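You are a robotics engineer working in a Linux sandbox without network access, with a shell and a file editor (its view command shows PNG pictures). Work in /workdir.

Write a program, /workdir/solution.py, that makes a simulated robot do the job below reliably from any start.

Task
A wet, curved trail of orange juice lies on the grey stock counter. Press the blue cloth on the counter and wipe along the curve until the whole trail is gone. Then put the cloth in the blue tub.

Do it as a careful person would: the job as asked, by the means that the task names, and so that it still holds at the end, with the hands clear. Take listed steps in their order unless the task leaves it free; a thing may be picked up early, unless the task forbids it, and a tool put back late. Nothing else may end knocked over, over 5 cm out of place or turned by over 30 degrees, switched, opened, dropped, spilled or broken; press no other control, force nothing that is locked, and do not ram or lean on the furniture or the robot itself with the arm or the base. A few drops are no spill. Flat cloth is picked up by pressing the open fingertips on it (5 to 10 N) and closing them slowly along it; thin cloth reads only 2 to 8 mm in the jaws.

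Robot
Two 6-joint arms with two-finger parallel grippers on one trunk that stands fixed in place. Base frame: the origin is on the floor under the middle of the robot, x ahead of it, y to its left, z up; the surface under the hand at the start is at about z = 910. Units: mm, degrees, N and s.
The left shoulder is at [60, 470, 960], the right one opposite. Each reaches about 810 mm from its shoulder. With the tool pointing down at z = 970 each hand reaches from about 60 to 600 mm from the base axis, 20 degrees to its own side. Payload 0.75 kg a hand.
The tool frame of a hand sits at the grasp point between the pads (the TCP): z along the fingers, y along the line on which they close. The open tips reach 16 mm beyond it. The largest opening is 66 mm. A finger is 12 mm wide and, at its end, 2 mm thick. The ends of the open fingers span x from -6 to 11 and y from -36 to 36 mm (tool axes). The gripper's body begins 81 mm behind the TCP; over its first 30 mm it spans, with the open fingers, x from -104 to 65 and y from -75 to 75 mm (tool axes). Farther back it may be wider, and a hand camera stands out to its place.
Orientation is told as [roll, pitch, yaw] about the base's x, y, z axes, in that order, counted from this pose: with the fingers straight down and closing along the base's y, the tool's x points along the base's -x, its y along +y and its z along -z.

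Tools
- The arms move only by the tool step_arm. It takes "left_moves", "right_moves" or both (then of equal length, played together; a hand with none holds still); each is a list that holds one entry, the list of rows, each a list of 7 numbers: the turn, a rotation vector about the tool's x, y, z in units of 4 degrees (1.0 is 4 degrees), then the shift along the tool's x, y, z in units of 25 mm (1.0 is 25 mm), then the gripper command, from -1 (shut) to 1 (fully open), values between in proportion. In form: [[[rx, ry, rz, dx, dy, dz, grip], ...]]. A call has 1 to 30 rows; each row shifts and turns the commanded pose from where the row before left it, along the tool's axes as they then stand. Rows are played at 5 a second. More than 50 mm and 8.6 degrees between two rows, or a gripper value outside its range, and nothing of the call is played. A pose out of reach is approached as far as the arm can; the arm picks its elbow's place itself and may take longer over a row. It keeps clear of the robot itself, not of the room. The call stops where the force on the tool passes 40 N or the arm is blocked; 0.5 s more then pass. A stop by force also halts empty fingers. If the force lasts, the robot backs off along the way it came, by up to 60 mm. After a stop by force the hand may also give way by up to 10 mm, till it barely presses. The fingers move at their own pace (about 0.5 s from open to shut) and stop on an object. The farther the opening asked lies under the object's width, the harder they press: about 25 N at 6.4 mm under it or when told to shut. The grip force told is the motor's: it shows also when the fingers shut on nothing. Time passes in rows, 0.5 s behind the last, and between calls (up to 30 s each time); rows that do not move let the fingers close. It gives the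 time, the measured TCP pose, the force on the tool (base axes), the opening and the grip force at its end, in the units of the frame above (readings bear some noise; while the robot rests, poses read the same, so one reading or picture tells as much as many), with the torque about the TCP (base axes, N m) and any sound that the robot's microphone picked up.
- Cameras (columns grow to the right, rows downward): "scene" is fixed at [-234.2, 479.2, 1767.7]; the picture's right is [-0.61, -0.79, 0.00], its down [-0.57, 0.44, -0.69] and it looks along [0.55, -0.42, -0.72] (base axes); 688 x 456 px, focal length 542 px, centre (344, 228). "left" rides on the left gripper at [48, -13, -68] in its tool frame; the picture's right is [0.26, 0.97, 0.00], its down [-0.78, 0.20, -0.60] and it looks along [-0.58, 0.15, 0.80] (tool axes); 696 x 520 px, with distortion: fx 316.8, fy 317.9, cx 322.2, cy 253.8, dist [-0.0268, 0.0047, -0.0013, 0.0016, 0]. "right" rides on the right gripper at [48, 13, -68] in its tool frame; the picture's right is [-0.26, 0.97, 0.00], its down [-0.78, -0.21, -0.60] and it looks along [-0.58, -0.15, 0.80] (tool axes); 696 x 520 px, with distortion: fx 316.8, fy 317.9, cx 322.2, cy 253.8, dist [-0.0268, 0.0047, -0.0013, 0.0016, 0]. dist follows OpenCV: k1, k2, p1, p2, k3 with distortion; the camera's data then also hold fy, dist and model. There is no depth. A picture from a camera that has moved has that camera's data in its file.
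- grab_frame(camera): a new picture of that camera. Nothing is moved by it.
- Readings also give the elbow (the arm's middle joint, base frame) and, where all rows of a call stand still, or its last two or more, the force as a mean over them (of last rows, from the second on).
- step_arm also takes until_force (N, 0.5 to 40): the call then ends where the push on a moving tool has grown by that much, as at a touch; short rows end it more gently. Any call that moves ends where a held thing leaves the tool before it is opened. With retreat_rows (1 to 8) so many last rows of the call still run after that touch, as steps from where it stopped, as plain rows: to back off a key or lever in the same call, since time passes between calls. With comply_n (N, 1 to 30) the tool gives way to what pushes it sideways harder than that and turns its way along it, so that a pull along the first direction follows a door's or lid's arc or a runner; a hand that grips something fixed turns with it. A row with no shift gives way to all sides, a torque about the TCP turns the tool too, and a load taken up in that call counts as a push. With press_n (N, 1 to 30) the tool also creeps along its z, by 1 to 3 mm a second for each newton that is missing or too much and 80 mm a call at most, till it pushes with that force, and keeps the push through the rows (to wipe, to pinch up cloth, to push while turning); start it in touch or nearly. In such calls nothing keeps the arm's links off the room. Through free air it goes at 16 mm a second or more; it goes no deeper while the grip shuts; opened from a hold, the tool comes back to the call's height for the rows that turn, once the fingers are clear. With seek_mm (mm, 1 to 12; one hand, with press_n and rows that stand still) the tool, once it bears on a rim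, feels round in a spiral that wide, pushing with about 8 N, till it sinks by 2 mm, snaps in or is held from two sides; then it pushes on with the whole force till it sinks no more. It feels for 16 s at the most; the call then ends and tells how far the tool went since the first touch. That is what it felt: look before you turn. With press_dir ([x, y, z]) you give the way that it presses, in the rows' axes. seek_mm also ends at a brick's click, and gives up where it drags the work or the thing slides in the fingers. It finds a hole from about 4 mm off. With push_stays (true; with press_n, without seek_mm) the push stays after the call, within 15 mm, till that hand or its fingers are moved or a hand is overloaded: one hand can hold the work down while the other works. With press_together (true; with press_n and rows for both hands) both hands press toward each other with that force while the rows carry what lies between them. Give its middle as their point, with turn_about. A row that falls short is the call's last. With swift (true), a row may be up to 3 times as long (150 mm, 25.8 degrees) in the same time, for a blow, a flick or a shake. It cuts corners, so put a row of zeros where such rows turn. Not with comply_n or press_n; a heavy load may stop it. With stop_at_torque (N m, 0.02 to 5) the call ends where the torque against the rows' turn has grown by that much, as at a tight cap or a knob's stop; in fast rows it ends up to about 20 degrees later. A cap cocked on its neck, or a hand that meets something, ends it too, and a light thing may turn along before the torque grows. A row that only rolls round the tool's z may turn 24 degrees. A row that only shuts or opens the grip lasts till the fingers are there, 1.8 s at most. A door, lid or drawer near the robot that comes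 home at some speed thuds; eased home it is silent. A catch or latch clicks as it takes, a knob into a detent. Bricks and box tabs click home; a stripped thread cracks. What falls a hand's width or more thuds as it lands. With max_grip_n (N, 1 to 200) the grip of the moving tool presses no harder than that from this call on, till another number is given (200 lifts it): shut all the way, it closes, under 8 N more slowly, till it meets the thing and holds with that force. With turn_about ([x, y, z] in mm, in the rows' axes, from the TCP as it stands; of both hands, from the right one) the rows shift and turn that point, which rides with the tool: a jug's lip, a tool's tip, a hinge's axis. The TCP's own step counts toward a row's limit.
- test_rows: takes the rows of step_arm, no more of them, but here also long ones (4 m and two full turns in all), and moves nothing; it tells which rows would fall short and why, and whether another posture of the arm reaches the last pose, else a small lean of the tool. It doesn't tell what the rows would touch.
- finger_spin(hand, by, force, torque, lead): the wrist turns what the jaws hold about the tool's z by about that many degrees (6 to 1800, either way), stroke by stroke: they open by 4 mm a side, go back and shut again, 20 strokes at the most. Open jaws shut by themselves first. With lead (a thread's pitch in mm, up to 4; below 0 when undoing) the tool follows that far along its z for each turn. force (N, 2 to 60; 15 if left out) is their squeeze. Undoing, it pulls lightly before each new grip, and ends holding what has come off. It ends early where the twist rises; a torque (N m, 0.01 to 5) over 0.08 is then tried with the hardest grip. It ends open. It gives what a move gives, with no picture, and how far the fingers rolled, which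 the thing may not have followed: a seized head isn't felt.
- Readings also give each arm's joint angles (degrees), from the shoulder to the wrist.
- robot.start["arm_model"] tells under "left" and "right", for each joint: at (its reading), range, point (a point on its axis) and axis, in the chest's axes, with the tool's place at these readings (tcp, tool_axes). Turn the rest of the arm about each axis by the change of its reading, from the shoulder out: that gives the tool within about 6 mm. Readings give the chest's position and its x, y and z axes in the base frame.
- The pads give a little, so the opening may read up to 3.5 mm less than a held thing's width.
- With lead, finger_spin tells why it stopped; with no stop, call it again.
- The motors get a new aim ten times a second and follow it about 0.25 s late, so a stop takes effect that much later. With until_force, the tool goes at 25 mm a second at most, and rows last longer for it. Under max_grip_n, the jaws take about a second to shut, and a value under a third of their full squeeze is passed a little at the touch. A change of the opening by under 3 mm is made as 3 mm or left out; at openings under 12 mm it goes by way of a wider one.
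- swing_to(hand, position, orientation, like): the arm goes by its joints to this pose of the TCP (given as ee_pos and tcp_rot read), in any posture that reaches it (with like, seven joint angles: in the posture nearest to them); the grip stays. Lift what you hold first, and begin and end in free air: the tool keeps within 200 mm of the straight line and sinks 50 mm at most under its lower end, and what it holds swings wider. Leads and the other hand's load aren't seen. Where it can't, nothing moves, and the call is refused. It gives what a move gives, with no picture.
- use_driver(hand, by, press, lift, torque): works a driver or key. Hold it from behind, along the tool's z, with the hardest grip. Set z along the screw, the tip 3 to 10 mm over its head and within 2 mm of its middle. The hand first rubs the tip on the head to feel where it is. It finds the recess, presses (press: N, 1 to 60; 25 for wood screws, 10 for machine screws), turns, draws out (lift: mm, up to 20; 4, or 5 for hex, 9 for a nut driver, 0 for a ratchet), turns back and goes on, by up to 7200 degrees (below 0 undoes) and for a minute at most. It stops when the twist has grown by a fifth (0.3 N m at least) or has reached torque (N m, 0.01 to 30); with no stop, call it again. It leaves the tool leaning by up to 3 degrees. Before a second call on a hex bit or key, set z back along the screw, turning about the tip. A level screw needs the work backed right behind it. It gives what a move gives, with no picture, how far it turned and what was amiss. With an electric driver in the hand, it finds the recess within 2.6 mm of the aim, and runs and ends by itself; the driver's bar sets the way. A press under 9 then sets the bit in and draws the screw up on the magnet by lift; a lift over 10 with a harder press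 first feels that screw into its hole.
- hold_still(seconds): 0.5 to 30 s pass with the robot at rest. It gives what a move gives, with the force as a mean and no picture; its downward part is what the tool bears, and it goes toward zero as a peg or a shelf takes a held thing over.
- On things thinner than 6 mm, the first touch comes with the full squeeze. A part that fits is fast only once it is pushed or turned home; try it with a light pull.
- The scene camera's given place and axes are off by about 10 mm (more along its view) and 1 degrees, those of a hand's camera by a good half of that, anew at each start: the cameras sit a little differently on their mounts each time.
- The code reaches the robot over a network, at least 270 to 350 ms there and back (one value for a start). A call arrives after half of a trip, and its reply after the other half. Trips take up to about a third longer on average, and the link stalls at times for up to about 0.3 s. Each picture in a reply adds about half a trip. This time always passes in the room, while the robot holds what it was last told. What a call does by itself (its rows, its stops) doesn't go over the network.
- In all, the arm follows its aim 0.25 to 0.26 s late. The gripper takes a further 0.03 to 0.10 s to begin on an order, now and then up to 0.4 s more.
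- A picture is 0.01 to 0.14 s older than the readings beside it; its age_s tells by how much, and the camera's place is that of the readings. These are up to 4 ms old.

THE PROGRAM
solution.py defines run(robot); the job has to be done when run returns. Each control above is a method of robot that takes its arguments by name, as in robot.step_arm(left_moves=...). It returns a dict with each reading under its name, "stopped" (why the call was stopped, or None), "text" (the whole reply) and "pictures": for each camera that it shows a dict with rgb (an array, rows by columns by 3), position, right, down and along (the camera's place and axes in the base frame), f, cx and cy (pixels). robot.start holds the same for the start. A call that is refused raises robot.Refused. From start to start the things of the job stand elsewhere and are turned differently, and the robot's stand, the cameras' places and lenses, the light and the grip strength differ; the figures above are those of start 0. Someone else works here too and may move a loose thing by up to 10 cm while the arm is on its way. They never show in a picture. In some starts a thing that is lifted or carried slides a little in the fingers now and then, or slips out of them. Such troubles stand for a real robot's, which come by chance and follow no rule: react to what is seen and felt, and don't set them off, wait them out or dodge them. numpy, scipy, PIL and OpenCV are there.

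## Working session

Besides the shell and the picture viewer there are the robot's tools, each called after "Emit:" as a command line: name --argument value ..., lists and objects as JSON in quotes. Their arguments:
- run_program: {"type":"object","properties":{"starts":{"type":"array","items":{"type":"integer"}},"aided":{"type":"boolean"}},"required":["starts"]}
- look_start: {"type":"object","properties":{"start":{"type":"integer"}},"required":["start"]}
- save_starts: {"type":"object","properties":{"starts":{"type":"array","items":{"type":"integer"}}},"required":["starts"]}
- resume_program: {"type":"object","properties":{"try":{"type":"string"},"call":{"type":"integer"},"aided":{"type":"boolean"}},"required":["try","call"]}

Start 0 reads:
t: 0.0
left_ee_pos: [305.4, 181.0, 1166.3]
left_tcp_rot: [0.5, 0.4, 0.0]
left_contact_force: [-0.2, 1.6, -0.4]
left_moment: [0.01, 0.02, 0.02]
left_gripper_width: 66.1
left_gripper_force: 0.0
left_joint angles: [49.7, 9.1, 0.0, 57.5, 0.0, 114.1, 49.6]
left_elbow: [129.0, 388.9, 1247.1]
right_ee_pos: [300.4, -470.7, 1157.4]
right_tcp_rot: [-0.2, 0.5, -0.2]
right_contact_force: [0.6, -0.3, 0.7]
right_moment: [0.0, 0.02, 0.0]
right_gripper_width: 66.1
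right_gripper_force: 0.0
right_joint angles: [0.0, -19.2, 0.0, 90.9, -0.2, 108.9, 0.1]
right_elbow: [17.1, -469.8, 1262.9]
chest position: [0.1, 0.0, 960.2]
chest axes: [[1.0, 0.0, 0.0], [0.0, 1.0, 0.0], [0.0, 0.0, 1.0]]
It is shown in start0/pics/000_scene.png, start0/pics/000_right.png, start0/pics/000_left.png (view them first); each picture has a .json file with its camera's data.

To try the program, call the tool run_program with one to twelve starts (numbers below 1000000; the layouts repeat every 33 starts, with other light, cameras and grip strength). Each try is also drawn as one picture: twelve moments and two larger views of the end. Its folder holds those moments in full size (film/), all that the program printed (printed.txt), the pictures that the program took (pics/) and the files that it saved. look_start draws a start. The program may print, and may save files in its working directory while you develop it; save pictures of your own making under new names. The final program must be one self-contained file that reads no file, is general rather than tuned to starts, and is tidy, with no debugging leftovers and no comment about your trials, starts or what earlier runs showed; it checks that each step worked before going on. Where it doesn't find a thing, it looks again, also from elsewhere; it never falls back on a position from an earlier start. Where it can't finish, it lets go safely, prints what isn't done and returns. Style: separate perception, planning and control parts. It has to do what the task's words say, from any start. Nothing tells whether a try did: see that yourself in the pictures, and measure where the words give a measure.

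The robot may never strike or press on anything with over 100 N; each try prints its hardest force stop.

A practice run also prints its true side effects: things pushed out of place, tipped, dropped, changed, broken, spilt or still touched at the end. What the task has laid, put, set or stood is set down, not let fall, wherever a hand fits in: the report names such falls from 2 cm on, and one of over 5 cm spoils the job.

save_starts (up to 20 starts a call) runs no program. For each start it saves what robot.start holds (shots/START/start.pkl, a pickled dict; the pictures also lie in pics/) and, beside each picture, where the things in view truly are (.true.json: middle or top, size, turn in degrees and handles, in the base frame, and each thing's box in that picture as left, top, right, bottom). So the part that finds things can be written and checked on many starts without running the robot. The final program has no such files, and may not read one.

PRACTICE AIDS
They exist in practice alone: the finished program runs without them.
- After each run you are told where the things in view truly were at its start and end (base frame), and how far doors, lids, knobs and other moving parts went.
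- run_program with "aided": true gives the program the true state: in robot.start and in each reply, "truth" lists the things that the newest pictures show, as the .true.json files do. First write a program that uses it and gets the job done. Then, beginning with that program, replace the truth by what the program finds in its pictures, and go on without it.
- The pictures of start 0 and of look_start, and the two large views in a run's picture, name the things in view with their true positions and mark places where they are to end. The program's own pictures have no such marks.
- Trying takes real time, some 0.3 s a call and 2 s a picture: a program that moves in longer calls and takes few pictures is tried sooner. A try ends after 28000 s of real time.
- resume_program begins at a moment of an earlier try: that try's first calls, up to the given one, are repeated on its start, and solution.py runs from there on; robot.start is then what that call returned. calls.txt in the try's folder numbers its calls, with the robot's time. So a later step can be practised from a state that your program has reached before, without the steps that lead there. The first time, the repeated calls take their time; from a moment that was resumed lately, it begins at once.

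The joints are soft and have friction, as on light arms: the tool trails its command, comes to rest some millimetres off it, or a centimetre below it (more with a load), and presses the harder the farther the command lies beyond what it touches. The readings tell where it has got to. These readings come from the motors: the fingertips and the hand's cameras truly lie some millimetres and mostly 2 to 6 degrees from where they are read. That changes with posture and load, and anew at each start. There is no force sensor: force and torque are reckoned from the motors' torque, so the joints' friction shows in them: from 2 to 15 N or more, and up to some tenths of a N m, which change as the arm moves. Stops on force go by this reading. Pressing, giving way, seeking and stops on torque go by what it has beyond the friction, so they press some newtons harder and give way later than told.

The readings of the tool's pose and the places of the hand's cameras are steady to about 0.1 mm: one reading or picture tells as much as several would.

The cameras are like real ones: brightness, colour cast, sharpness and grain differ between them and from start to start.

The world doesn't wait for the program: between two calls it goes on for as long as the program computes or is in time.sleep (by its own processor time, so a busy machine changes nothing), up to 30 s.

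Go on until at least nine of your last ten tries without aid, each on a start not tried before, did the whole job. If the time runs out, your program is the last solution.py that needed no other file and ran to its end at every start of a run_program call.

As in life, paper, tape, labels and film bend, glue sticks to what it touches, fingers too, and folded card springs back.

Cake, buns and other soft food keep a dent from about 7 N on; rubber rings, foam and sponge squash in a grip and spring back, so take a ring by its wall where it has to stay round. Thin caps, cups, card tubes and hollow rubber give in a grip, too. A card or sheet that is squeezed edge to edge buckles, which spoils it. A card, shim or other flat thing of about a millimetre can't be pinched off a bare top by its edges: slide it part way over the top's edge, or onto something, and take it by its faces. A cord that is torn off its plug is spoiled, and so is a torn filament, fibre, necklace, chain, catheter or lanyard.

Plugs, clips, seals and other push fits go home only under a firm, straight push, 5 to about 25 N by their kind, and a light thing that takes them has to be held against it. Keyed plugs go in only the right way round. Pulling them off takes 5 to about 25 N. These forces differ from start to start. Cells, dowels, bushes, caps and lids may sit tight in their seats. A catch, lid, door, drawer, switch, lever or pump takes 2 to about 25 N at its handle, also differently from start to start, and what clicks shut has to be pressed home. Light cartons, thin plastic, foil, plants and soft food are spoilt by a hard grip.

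```bash
cd /workdir; ls -laR . | head -50; cat start0/pics/*.json; nproc; python3 -V
```

```text
.:
total 16
drwxr-xr-x  4 agent agent 4096 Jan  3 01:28 .
drwxr-xr-x 22 root  root  4096 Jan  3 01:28 ..
drwxr-xr-x  2 agent agent 4096 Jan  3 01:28 pics
drwxr-xr-x  3 agent agent 4096 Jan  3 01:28 start0

./pics:
total 8
drwxr-xr-x 2 agent agent 4096 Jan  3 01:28 .
drwxr-xr-x 4 agent agent 4096 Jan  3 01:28 ..

./start0:
total 12
drwxr-xr-x 3 agent agent 4096 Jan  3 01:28 .
drwxr-xr-x 4 agent agent 4096 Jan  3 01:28 ..
drwxr-xr-x 2 agent agent 4096 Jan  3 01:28 pics

./start0/pics:
total 1420
drwxr-xr-x 2 agent agent   4096 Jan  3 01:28 .
drwxr-xr-x 3 agent agent   4096 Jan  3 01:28 ..
-rw-r--r-- 1 agent agent    274 Jan  1  1970 000_left.json
-rw-r--r-- 1 agent agent 523708 Jan  1  1970 000_left.png
-rw-r--r-- 1 agent agent    276 Jan  1  1970 000_right.json
-rw-r--r-- 1 agent agent 404478 Jan  1  1970 000_right.png
-rw-r--r-- 1 agent agent    197 Jan  1  1970 000_scene.json
-rw-r--r-- 1 agent agent 501528 Jan  1  1970 000_scene.png
{"position": [258.9, 169.2, 1235.0], "right": [-0.2557, 0.9667, 0.0118], "down": [0.7798, 0.1991, 0.5936], "along": [0.5715, 0.161, -0.8047], "f": 316.8, "cx": 322.2, "cy": 253.8, "fy": 317.9, "dist": [-0.0268, 0.0047, -0.0013, 0.0016, 0], "model": "radial", "age_s": 0.028}{"position": [254.1, -457.8, 1225.4], "right": [0.2589, 0.966, -0.0033], "down": [0.7801, -0.207, 0.5905], "along": [0.5696, -0.1554, -0.8071], "f": 316.8, "cx": 322.2, "cy": 253.8, "fy": 317.9, "dist": [-0.0268, 0.0047, -0.0013, 0.0016, 0], "model": "radial", "age_s": 0.023}{"position": [-234.2, 479.2, 1767.7], "right": [-0.6098, -0.7925, 0.0], "down": [-0.5703, 0.4388, -0.6944], "along": [0.5503, -0.4235, -0.7196], "f": 542.1, "cx": 344.0, "cy": 228.0, "age_s": 0.04}2
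Python 3.13.15
```

View /workdir/start0/pics/000_scene.png

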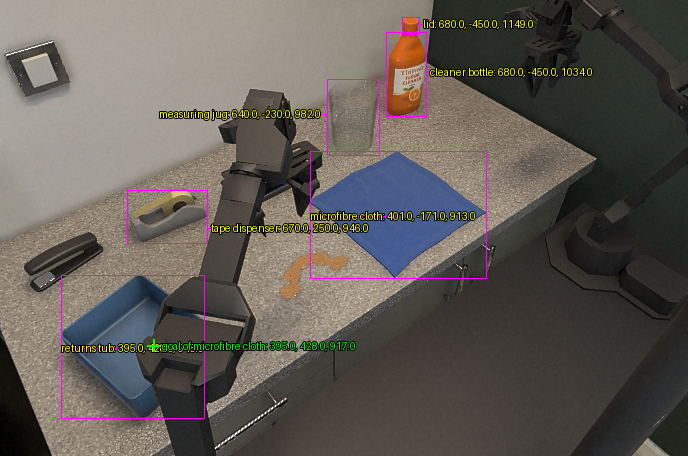

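View /workdir/start0/pics/000_right.png

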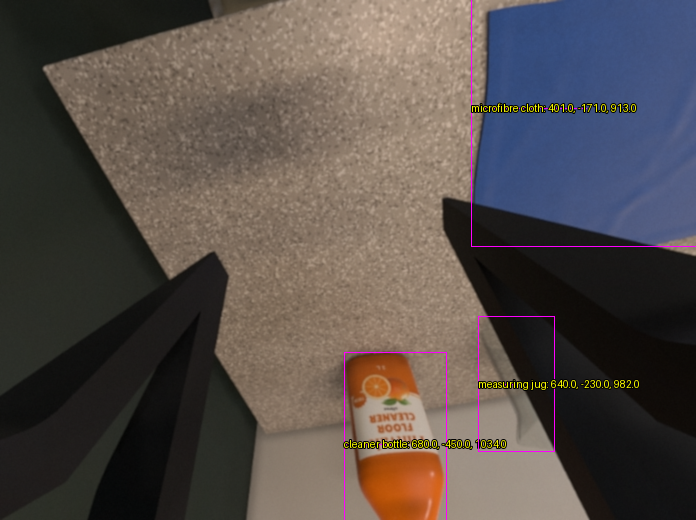

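View /workdir/start0/pics/000_left.png

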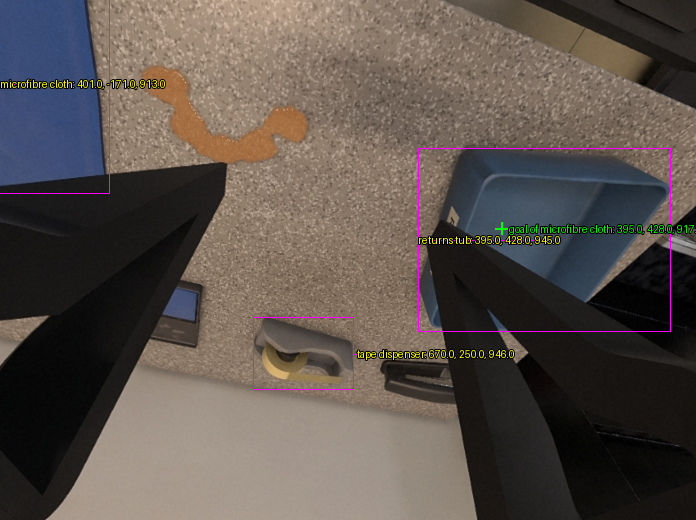

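Emit:
save_starts --starts '[0,1,2,3,4,5,6,7,8,9,10,11,12,13,14,15,16,17,18,19]'

```text
shots/0: start.pkl, pics/000_scene.true.json, pics/000_right.true.json, pics/000_left.true.json
shots/1: start.pkl, pics/000_scene.true.json, pics/000_right.true.json, pics/000_left.true.json
shots/2: start.pkl, pics/000_scene.true.json, pics/000_right.true.json, pics/000_left.true.json
shots/3: start.pkl, pics/000_scene.true.json, pics/000_right.true.json, pics/000_left.true.json
shots/4: start.pkl, pics/000_scene.true.json, pics/000_right.true.json, pics/000_left.true.json
shots/5: start.pkl, pics/000_scene.true.json, pics/000_right.true.json, pics/000_left.true.json
shots/6: start.pkl, pics/000_scene.true.json, pics/000_right.true.json, pics/000_left.true.json
shots/7: start.pkl, pics/000_scene.true.json, pics/000_right.true.json, pics/000_left.true.json
shots/8: start.pkl, pics/000_scene.true.json, pics/000_right.true.json, pics/000_left.true.json
shots/9: start.pkl, pics/000_scene.true.json, pics/000_right.true.json, pics/000_left.true.json
shots/10: start.pkl, pics/000_scene.true.json, pics/000_right.true.json, pics/000_left.true.json
shots/11: start.pkl, pics/000_scene.true.json, pics/000_right.true.json, pics/000_left.true.json
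shots/12: start.pkl, pics/000_scene.true.json, pics/000_right.true.json, pics/000_left.true.json
shots/13: start.pkl, pics/000_scene.true.json, pics/000_right.true.json, pics/000_left.true.json
shots/14: start.pkl, pics/000_scene.true.json, pics/000_right.true.json, pics/000_left.true.json
shots/15: start.pkl, pics/000_scene.true.json, pics/000_right.true.json, pics/000_left.true.json
shots/16: start.pkl, pics/000_scene.true.json, pics/000_right.true.json, pics/000_left.true.json
shots/17: start.pkl, pics/000_scene.true.json, pics/000_right.true.json, pics/000_left.true.json
shots/18: start.pkl, pics/000_scene.true.json, pics/000_right.true.json, pics/000_left.true.json
shots/19: start.pkl, pics/000_scene.true.json, pics/000_right.true.json, pics/000_left.true.json
```

```bash
cd /workdir; ls shots/0 shots/0/pics; cat shots/0/pics/000_scene.true.json; echo; python3 -c "
import pickle
s=pickle.load(open('shots/0/start.pkl','rb'))
for k,v in s.items():
    if k=='pictures':
        for c,p in v.items(): print(c,{a:(b if a!='rgb' else b.shape) for a,b in p.items()})
    else: print(k,repr(v))
"
python3 -c "
from PIL import Image
for part in range(2):
  W=Image.new('RGB',(688*3,456*4))
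  for i in range(12):
    n=part*12+i
    if n>19: break
    W.paste(Image.open(f'shots/{n}/pics/000_scene.png'),((i%3)*688,(i//3)*456))
  W.save(f'pics/m{part}.png')
"
```

```text
shots/0:
pics
start.pkl

shots/0/pics:
000_left.json
000_left.png
000_left.true.json
000_right.json
000_right.png
000_right.true.json
000_scene.json
000_scene.png
000_scene.true.json
{"time_s": 0.0, "things": [{"name": "microfibre cloth", "centre": [401.0, -171.0, 913.0], "corners": [[546.0, -307.0, 913.0], [534.0, -23.0, 915.0], [248.0, -30.0, 913.0], [260.0, -314.0, 913.0]], "top_z": 916.0, "own_corners": [[248.0, -30.0, 913.0], [260.0, -314.0, 913.0], [546.0, -307.0, 913.0], [534.0, -23.0, 915.0]], "lies_open": 1.0, "box": [310, 151, 486, 278]}, {"name": "returns tub", "centre": [395.0, 428.0, 945.0], "size": [200.0, 170.0, 70.0], "yaw": 14.0, "tilt": 0, "foot_top_z": [910.0, 980.0], "box": [61, 275, 204, 418]}, {"name": "lid", "centre": [680.0, -450.0, 1149.0], "size": [40.0, 40.0, 24.0], "yaw": -100.0, "tilt": 0, "foot_top_z": [1137.0, 1161.0], "box": [402, 17, 419, 34]}, {"name": "cleaner bottle", "centre": [680.0, -450.0, 1034.0], "size": [100.0, 62.0, 248.0], "yaw": -100.0, "tilt": 0, "foot_top_z": [910.0, 1158.0], "box": [386, 32, 426, 116]}, {"name": "tape dispenser", "centre": [670.0, 250.0, 946.0], "size": [150.0, 58.0, 72.0], "yaw": -96.0, "tilt": 0, "foot_top_z": [910.0, 982.0], "box": [127, 190, 207, 243]}, {"name": "measuring jug", "centre": [640.0, -230.0, 982.0], "size": [173.0, 120.0, 145.0], "yaw": 110.0, "tilt": 0, "foot_top_z": [910.0, 1055.0], "handles": [[613.0, -154.0, 990.0]], "box": [327, 79, 379, 155]}]}
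stopped None
text 't: 0.0\nleft_ee_pos: [305.4, 181.0, 1166.3]\nleft_tcp_rot: [0.5, 0.4, 0.0]\nleft_contact_force: [-0.2, 1.6, -0.4]\nleft_moment: [0.01, 0.02, 0.02]\nleft_gripper_width: 66.1\nleft_gripper_force: 0.0\nleft_joint angles: [49.7, 9.1, 0.0, 57.5, 0.0, 114.1, 49.6]\nleft_elbow: [129.0, 388.9, 1247.1]\nright_ee_pos: [300.4, -470.7, 1157.4]\nright_tcp_rot: [-0.2, 0.5, -0.2]\nright_contact_force: [0.6, -0.3, 0.7]\nright_moment: [0.0, 0.02, 0.0]\nright_gripper_width: 66.1\nright_gripper_force: 0.0\nright_joint angles: [0.0, -19.2, 0.0, 90.9, -0.2, 108.9, 0.1]\nright_elbow: [17.1, -469.8, 1262.9]\nchest position: [0.1, 0.0, 960.2]\nchest axes: [[1.0, 0.0, 0.0], [0.0, 1.0, 0.0], [0.0, 0.0, 1.0]]'
t 0.0
left_ee_pos [305.4, 181.0, 1166.3]
left_tcp_rot [0.5, 0.4, 0.0]
left_contact_force [-0.2, 1.6, -0.4]
left_moment [0.01, 0.02, 0.02]
left_gripper_width 66.1
left_gripper_force 0.0
left_joint angles [49.7, 9.1, 0.0, 57.5, 0.0, 114.1, 49.6]
left_elbow [129.0, 388.9, 1247.1]
right_ee_pos [300.4, -470.7, 1157.4]
right_tcp_rot [-0.2, 0.5, -0.2]
right_contact_force [0.6, -0.3, 0.7]
right_moment [0.0, 0.02, 0.0]
right_gripper_width 66.1
right_gripper_force 0.0
right_joint angles [0.0, -19.2, 0.0, 90.9, -0.2, 108.9, 0.1]
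right_elbow [17.1, -469.8, 1262.9]
chest position [0.1, 0.0, 960.2]
chest axes [[1.0, 0.0, 0.0], [0.0, 1.0, 0.0], [0.0, 0.0, 1.0]]
scene {'position': array([-234.2,  479.2, 1767.7]), 'right': array([-0.6098, -0.7925,  0.    ]), 'down': array([-0.5703,  0.4388, -0.6944]), 'along': array([ 0.5503, -0.4235, -0.7196]), 'f': 542.1, 'cx': 344.0, 'cy': 228.0, 'age_s': 0.04, 'rgb': (456, 688, 3)}
right {'position': array([ 254.1, -457.8, 1225.4]), 'right': array([ 0.2589,  0.966 , -0.0033]), 'down': array([ 0.7801, -0.207 ,  0.5905]), 'along': array([ 0.5696, -0.1554, -0.8071]), 'f': 316.8, 'cx': 322.2, 'cy': 253.8, 'fy': 317.9, 'dist': array([-0.0268,  0.0047, -0.0013,  0.0016,  0.    ]), 'model': 'radial', 'age_s': 0.023, 'rgb': (520, 696, 3)}
left {'position': array([ 258.9,  169.2, 1235. ]), 'right': array([-0.2557,  0.9667,  0.0118]), 'down': array([0.7798, 0.1991, 0.5936]), 'along': array([ 0.5715,  0.161 , -0.8047]), 'f': 316.8, 'cx': 322.2, 'cy': 253.8, 'fy': 317.9, 'dist': array([-0.0268,  0.0047, -0.0013,  0.0016,  0.    ]), 'model': 'radial', 'age_s': 0.028, 'rgb': (520, 696, 3)}
arm_model {'left': {'at': [49.67, 9.09, 0.0, 57.47, -0.02, 114.11, 49.58], 'range': [[-175.0, 175.0], [-104.0, 70.0], [0.0, 0.0], [2.0, 178.0], [-175.0, 175.0], [-105.0, 126.0], [-175.0, 175.0]], 'point': [[60.0, 470.0, -48.0], [60.0, 470.0, 0.0], [60.0, 470.0, 0.0], [128.7, 389.0, 286.8], [247.5, 249.2, 366.4], [306.9, 179.2, 406.2], [306.1, 180.2, 301.4]], 'axis': [[0.0, 0.0, -1.0], [0.7623, 0.6472, 0.0], [0.0, 0.0, 0.0], [0.7623, 0.6472, 0.0], [-0.5938, 0.6994, -0.3978], [0.7622, 0.6473, 0.0003], [0.0073, -0.0091, 0.9999]], 'slides': [False, False, False, False, False, False, False], 'tcp': [305.5, 181.0, 206.4], 'tool_axes': [[-1.0, 0.0005, 0.0065], [0.0006, 1.0, 0.0091], [-0.0065, 0.0091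, -0.9999]]}, 'right': {'at': [0.03, -19.22, 0.0, 90.88, -0.17, 108.85, 0.11], 'range': [[-175.0, 175.0], [-104.0, 70.0], [0.0, 0.0], [2.0, 178.0], [-175.0, 175.0], [-105.0, 126.0], [-175.0, 175.0]], 'point': [[60.0, -470.0, -48.1], [60.0, -470.0, 0.0], [60.0, -470.0, 0.0], [17.5, -470.0, 302.9], [207.3, -469.9, 365.8], [302.3, -469.9, 397.2], [301.3, -470.2, 292.5]], 'axis': [[0.0, 0.0, 1.0], [-0.0005, 1.0, 0.0], [0.0, 0.0, 0.0], [-0.0005, 1.0, 0.0], [0.9493, 0.0005, 0.3145], [0.0005, 1.0, -0.0029], [-0.0091, -0.0029, -1.0]], 'slides': [False, False, False, False, False, False, False], 'tcp': [300.5, -470.5, 197.5], 'tool_axes': [[-1.0, 0.0032, 0.0083], [0.0032, 1.0, -0.0029], [-0.0083, -0.0029, -1.0]]}}
```

View /workdir/pics/m0.png

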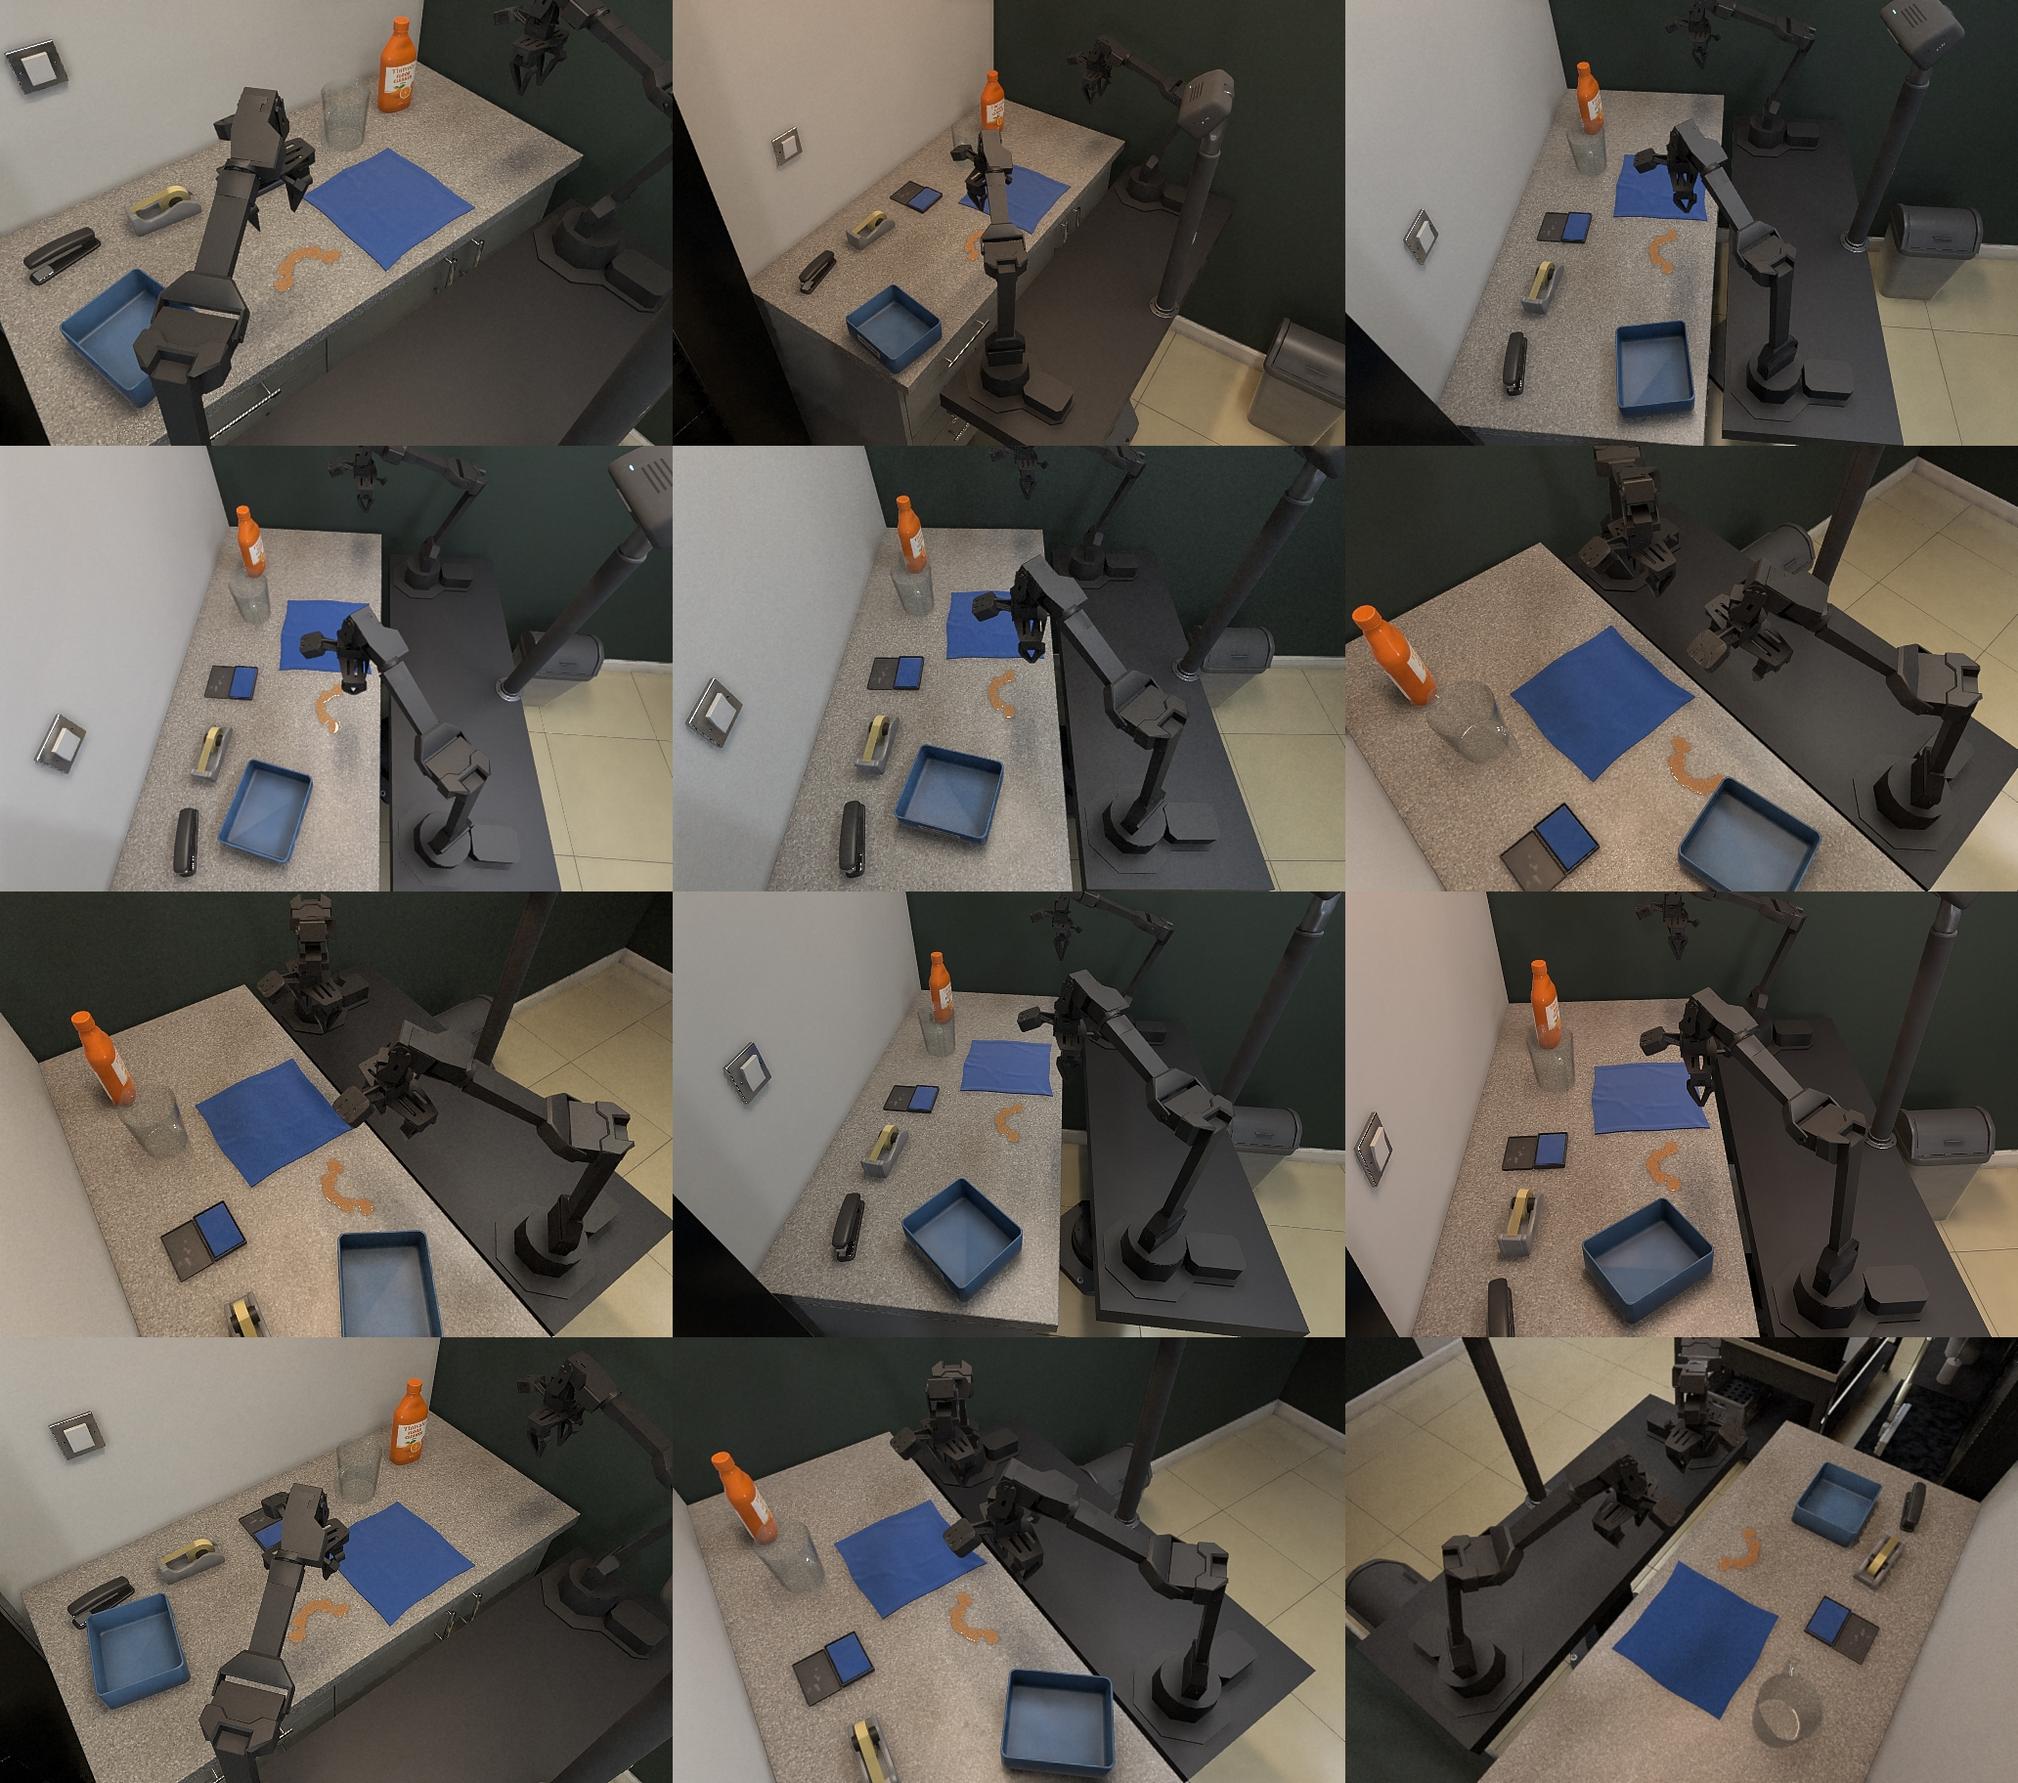

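View /workdir/pics/m1.png

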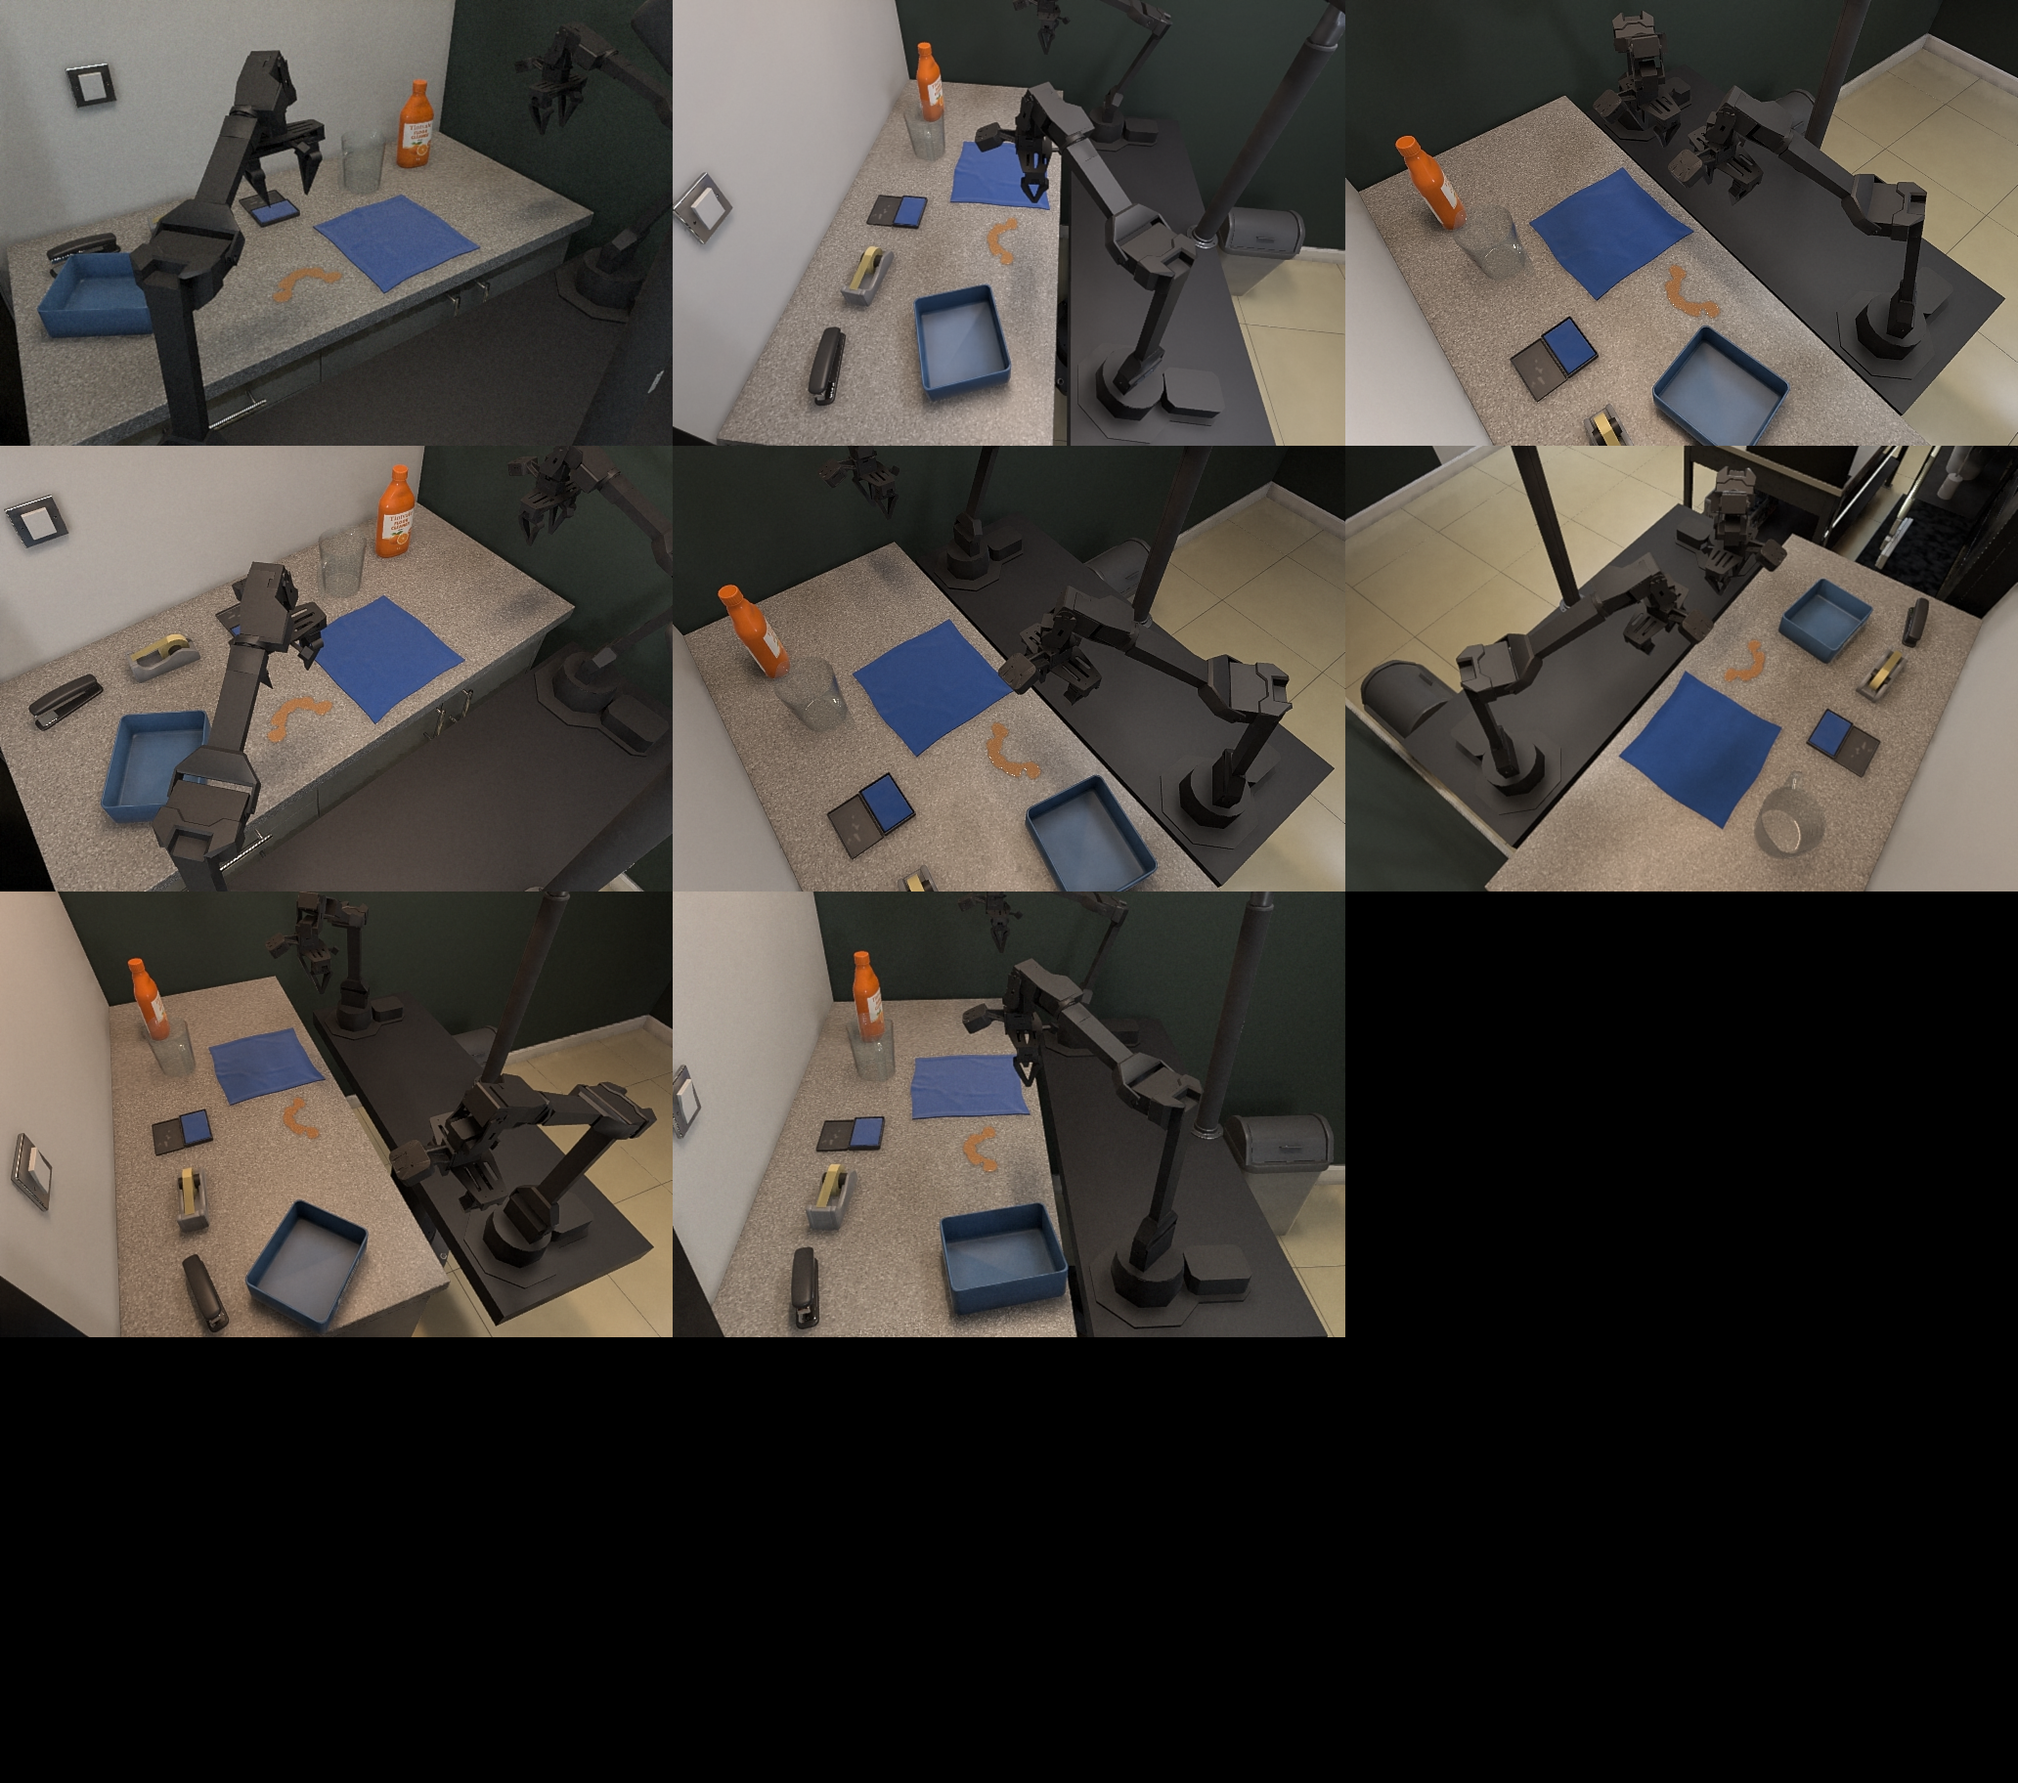

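```bash
cd /workdir; python3 -c "
import pickle,json
for n in range(20):
    s=pickle.load(open(f'shots/{n}/start.pkl','rb'))
    th={}
    for c in ['scene','left','right']:
        for t in json.load(open(f'shots/{n}/pics/000_{c}.true.json'))['things']: th[t['name']]=t
    c=th['microfibre cloth'];t=th['returns tub']
    print(n,'L',s['left_ee_pos'],s['left_tcp_rot'],'R',s['right_ee_pos'],s['right_tcp_rot'],'chest',s['chest position'])
    print('    cloth',c['centre'],c['corners'],'tub',t['centre'],t['yaw'],t['size'])
    print('    ',[(k,v.get('centre')) for k,v in th.items() if k not in ('microfibre cloth','returns tub','lid')], s['pictures']['scene']['position'],s['pictures']['scene']['f'])
"
python3 -c "
from PIL import Image
W=Image.new('RGB',(696*3,520*4))
for i,n in enumerate([1,3,5,7,11,12,17,18,19,9,16,14]):
    W.paste(Image.open(f'shots/{n}/pics/000_left.png' if n not in (11,17) else f'shots/{n}/pics/000_right.png'),((i%3)*696,(i//3)*520))
W.resize((1566,1560)).save(f'pics/m0.png')
"
```

```text
0 L [305.4, 181.0, 1166.3] [0.5, 0.4, 0.0] R [300.4, -470.7, 1157.4] [-0.2, 0.5, -0.2] chest [0.1, 0.0, 960.2]
    cloth [401.0, -171.0, 913.0] [[546.0, -307.0, 913.0], [534.0, -23.0, 915.0], [248.0, -30.0, 913.0], [260.0, -314.0, 913.0]] tub [395.0, 428.0, 945.0] 14.0 [200.0, 170.0, 70.0]
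     [('cleaner bottle', [680.0, -450.0, 1034.0]), ('tape dispenser', [670.0, 250.0, 946.0]), ('measuring jug', [640.0, -230.0, 982.0])] [-234.2  479.2 1767.7] 542.1
1 L [272.9, 227.2, 1188.7] [0.6, 0.4, 0.0] R [300.1, -469.9, 1156.9] [0.0, 0.6, 0.2] chest [0.0, -0.1, 959.9]
    cloth [401.0, -121.0, 913.0] [[546.0, -257.0, 913.0], [534.0, 27.0, 915.0], [248.0, 20.0, 913.0], [260.0, -264.0, 913.0]] tub [349.0, 563.0, 945.0] 171.0 [200.0, 170.0, 70.0]
     [('cleaner bottle', [680.0, -400.0, 1034.0])] [-439.  1258.7 2235.2] 626.4
2 L [297.3, 193.2, 1189.4] [0.5, 0.5, 0.0] R [300.1, -470.5, 1157.9] [-0.1, 0.4, 0.1] chest [-0.0, 0.1, 960.0]
    cloth [401.0, -121.0, 913.0] [[546.0, -257.0, 913.0], [534.0, 27.0, 915.0], [248.0, 20.0, 913.0], [260.0, -264.0, 913.0]] tub [346.0, 513.0, 945.0] 101.0 [200.0, 170.0, 70.0]
     [('cleaner bottle', [680.0, -400.0, 1034.0])] [ 216.4 1027.9 2073.4] 520.7
3 L [307.0, 177.8, 1166.3] [0.5, 0.5, 0.1] R [299.7, -469.9, 1157.7] [0.1, 0.4, -0.2] chest [0.1, 0.1, 960.0]
    cloth [401.0, -121.0, 913.0] [[546.0, -257.0, 913.0], [534.0, 27.0, 915.0], [248.0, 20.0, 913.0], [260.0, -264.0, 913.0]] tub [495.0, 439.0, 945.0] 78.0 [200.0, 170.0, 70.0]
     [('cleaner bottle', [680.0, -400.0, 1034.0]), ('ink pad', [670.0, 80.0, 918.0]), ('tape dispenser', [670.0, 300.0, 946.0])] [ 330.4  601.8 1907.2] 376.6
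4 L [305.8, 180.1, 1166.7] [0.5, 0.3, 0.0] R [300.5, -470.3, 1157.7] [-0.1, 0.4, -0.2] chest [-0.1, -0.0, 960.0]
    cloth [401.0, -121.0, 913.0] [[546.0, -257.0, 913.0], [534.0, 27.0, 915.0], [248.0, 20.0, 913.0], [260.0, -264.0, 913.0]] tub [477.0, 430.0, 945.0] 167.0 [200.0, 170.0, 70.0]
     [('cleaner bottle', [680.0, -400.0, 1034.0]), ('ink pad', [670.0, 80.0, 918.0]), ('tape dispenser', [670.0, 300.0, 946.0])] [ 360.8  709.3 1799.8] 394.3
5 L [263.0, 124.1, 1166.5] [0.6, 0.4, -0.1] R [261.4, -126.2, 1165.9] [-0.7, 0.4, 0.1] chest [0.0, -0.2, 960.0]
    cloth [401.0, -121.0, 913.0] [[546.0, -257.0, 913.0], [534.0, 27.0, 915.0], [248.0, 20.0, 913.0], [260.0, -264.0, 913.0]] tub [410.0, 321.0, 945.0] -77.0 [200.0, 170.0, 70.0]
     [('measuring jug', [640.0, -180.0, 982.0])] [ 666.   390.7 1850.5] 498.8
6 L [301.1, 188.2, 1167.3] [0.3, 0.4, -0.1] R [266.5, -115.0, 1166.1] [-0.6, 0.3, 0.0] chest [-0.0, 0.1, 960.1]
    cloth [401.0, -121.0, 913.0] [[546.0, -257.0, 913.0], [534.0, 27.0, 915.0], [248.0, 20.0, 913.0], [260.0, -264.0, 913.0]] tub [429.0, 370.0, 945.0] -121.0 [200.0, 170.0, 70.0]
     [('measuring jug', [640.0, -180.0, 982.0]), ('ink pad', [670.0, 80.0, 918.0])] [ 657.3  547.4 1832.4] 469.7
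7 L [279.9, 218.0, 1167.6] [0.3, 0.3, 0.0] R [300.0, -469.8, 1156.9] [-0.2, 0.6, 0.2] chest [-0.0, -0.1, 960.1]
    cloth [451.0, -121.0, 913.0] [[596.0, -257.0, 913.0], [584.0, 27.0, 915.0], [298.0, 20.0, 913.0], [310.0, -264.0, 913.0]] tub [476.0, 526.0, 945.0] 141.0 [200.0, 170.0, 70.0]
     [] [ 342.5  935.4 1696.5] 406.5
8 L [301.7, 186.1, 1166.4] [0.5, 0.5, -0.1] R [300.2, -469.5, 1157.7] [0.0, 0.5, 0.2] chest [-0.0, -0.0, 960.1]
    cloth [401.0, -121.0, 913.0] [[546.0, -257.0, 913.0], [534.0, 27.0, 915.0], [248.0, 20.0, 913.0], [260.0, -264.0, 913.0]] tub [414.0, 418.0, 945.0] 33.0 [200.0, 170.0, 70.0]
     [('cleaner bottle', [680.0, -400.0, 1034.0]), ('ink pad', [670.0, 80.0, 918.0])] [ 413.2 1093.2 1886.4] 604.1
9 L [295.6, 195.8, 1166.1] [0.6, 0.5, 0.0] R [300.0, -470.1, 1158.0] [0.1, 0.4, 0.1] chest [-0.0, -0.1, 960.0]
    cloth [401.0, -121.0, 913.0] [[546.0, -257.0, 913.0], [534.0, 27.0, 915.0], [248.0, 20.0, 913.0], [260.0, -264.0, 913.0]] tub [503.0, 499.0, 945.0] -13.0 [200.0, 170.0, 70.0]
     [('cleaner bottle', [680.0, -400.0, 1034.0]), ('ink pad', [670.0, 80.0, 918.0])] [-161.9  462.5 1849.3] 515.9
10 L [308.4, 175.3, 1165.9] [0.6, 0.4, -0.1] R [273.4, -98.4, 1165.5] [-0.7, 0.3, 0.0] chest [-0.1, -0.2, 960.1]
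    cloth [401.0, -171.0, 913.0] [[546.0, -307.0, 913.0], [534.0, -23.0, 915.0], [248.0, -30.0, 913.0], [260.0, -314.0, 913.0]] tub [353.0, 393.0, 945.0] -40.0 [200.0, 170.0, 70.0]
     [('measuring jug', [640.0, -230.0, 982.0]), ('tape dispenser', [670.0, 250.0, 946.0]), ('ink pad', [670.0, 30.0, 918.0])] [ 595.1  603.7 1812. ] 472.4
11 L [262.7, 124.1, 1166.0] [0.7, 0.4, -0.1] R [268.4, -111.0, 1166.1] [-0.6, 0.3, 0.0] chest [-0.0, 0.0, 960.1]
    cloth [451.0, -121.0, 913.0] [[596.0, -257.0, 913.0], [584.0, 27.0, 915.0], [298.0, 20.0, 913.0], [310.0, -264.0, 913.0]] tub [554.0, 399.0, 945.0] -89.0 [200.0, 170.0, 70.0]
     [] [ 654.8 -484.9 1872.4] 454.5
12 L [287.5, 206.7, 1193.2] [0.4, 0.5, -0.1] R [299.8, -470.0, 1157.3] [0.0, 0.5, -0.2] chest [0.0, 0.1, 960.0]
    cloth [401.0, -121.0, 913.0] [[546.0, -257.0, 913.0], [534.0, 27.0, 915.0], [248.0, 20.0, 913.0], [260.0, -264.0, 913.0]] tub [498.0, 496.0, 945.0] 62.0 [200.0, 170.0, 70.0]
     [('cleaner bottle', [680.0, -400.0, 1034.0])] [-368.9  537.3 1629.2] 516.9
13 L [298.2, 192.0, 1166.2] [0.6, 0.4, -0.1] R [300.0, -470.1, 1157.4] [-0.1, 0.5, 0.2] chest [-0.3, 0.1, 960.1]
    cloth [401.0, -121.0, 913.0] [[546.0, -257.0, 913.0], [534.0, 27.0, 915.0], [248.0, 20.0, 913.0], [260.0, -264.0, 913.0]] tub [421.0, 444.0, 945.0] -70.0 [200.0, 170.0, 70.0]
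     [('cleaner bottle', [680.0, -400.0, 1034.0]), ('ink pad', [670.0, 80.0, 918.0])] [ 286.6  803.6 1732.5] 402.7
14 L [267.8, 113.6, 1166.3] [0.6, 0.3, 0.0] R [274.7, -95.9, 1165.4] [-0.7, 0.3, 0.0] chest [0.1, 0.1, 959.9]
    cloth [401.0, -121.0, 913.0] [[546.0, -257.0, 913.0], [534.0, 27.0, 915.0], [248.0, 20.0, 913.0], [260.0, -264.0, 913.0]] tub [467.0, 351.0, 945.0] -77.0 [200.0, 170.0, 70.0]
     [('measuring jug', [640.0, -180.0, 982.0])] [ 691.1  489.1 1833.7] 472.9
15 L [298.0, 193.7, 1166.7] [0.4, 0.3, 0.0] R [299.8, -469.8, 1157.0] [0.0, 0.5, 0.0] chest [-0.1, 0.2, 959.8]
    cloth [401.0, -121.0, 913.0] [[546.0, -257.0, 913.0], [534.0, 27.0, 915.0], [248.0, 20.0, 913.0], [260.0, -264.0, 913.0]] tub [406.0, 424.0, 945.0] 147.0 [200.0, 170.0, 70.0]
     [('cleaner bottle', [680.0, -400.0, 1034.0])] [-182.4  447.  1816.8] 524.7
16 L [301.6, 187.2, 1167.2] [0.4, 0.3, -0.1] R [299.7, -470.8, 1157.3] [-0.1, 0.6, -0.3] chest [0.0, -0.0, 960.1]
    cloth [401.0, -121.0, 913.0] [[546.0, -257.0, 913.0], [534.0, 27.0, 915.0], [248.0, 20.0, 913.0], [260.0, -264.0, 913.0]] tub [371.0, 387.0, 945.0] -101.0 [200.0, 170.0, 70.0]
     [('cleaner bottle', [680.0, -400.0, 1034.0]), ('ink pad', [670.0, 80.0, 918.0])] [ 638.6  479.8 1853.6] 475.6
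17 L [275.9, 91.4, 1166.3] [0.6, 0.3, 0.0] R [255.0, -137.9, 1165.9] [-0.7, 0.4, 0.0] chest [-0.0, 0.0, 959.9]
    cloth [401.0, -171.0, 913.0] [[546.0, -307.0, 913.0], [534.0, -23.0, 915.0], [248.0, -30.0, 913.0], [260.0, -314.0, 913.0]] tub [472.0, 316.0, 945.0] 83.0 [200.0, 170.0, 70.0]
     [('measuring jug', [640.0, -230.0, 982.0])] [ 582.6 -510.6 1854.1] 431.4
18 L [300.6, 470.2, 1188.7] [0.0, 0.3, -0.2] R [295.5, -196.2, 1191.2] [-0.5, 0.3, 0.0] chest [-0.0, 0.1, 960.1]
    cloth [451.0, -271.0, 913.0] [[596.0, -407.0, 913.0], [584.0, -123.0, 915.0], [298.0, -130.0, 913.0], [309.0, -414.0, 913.0]] tub [525.0, 396.0, 945.0] -138.0 [200.0, 170.0, 70.0]
     [] [ 604.   747.8 1750.9] 427.8
19 L [279.8, 217.4, 1167.2] [0.4, 0.5, -0.1] R [299.8, -470.1, 1157.7] [-0.1, 0.5, 0.2] chest [0.0, 0.1, 960.1]
    cloth [401.0, -121.0, 913.0] [[546.0, -257.0, 913.0], [534.0, 27.0, 915.0], [248.0, 20.0, 913.0], [260.0, -264.0, 913.0]] tub [338.0, 485.0, 945.0] 10.0 [200.0, 170.0, 70.0]
     [('cleaner bottle', [680.0, -400.0, 1034.0])] [ 370.9 1198.  1793.2] 626.4
```

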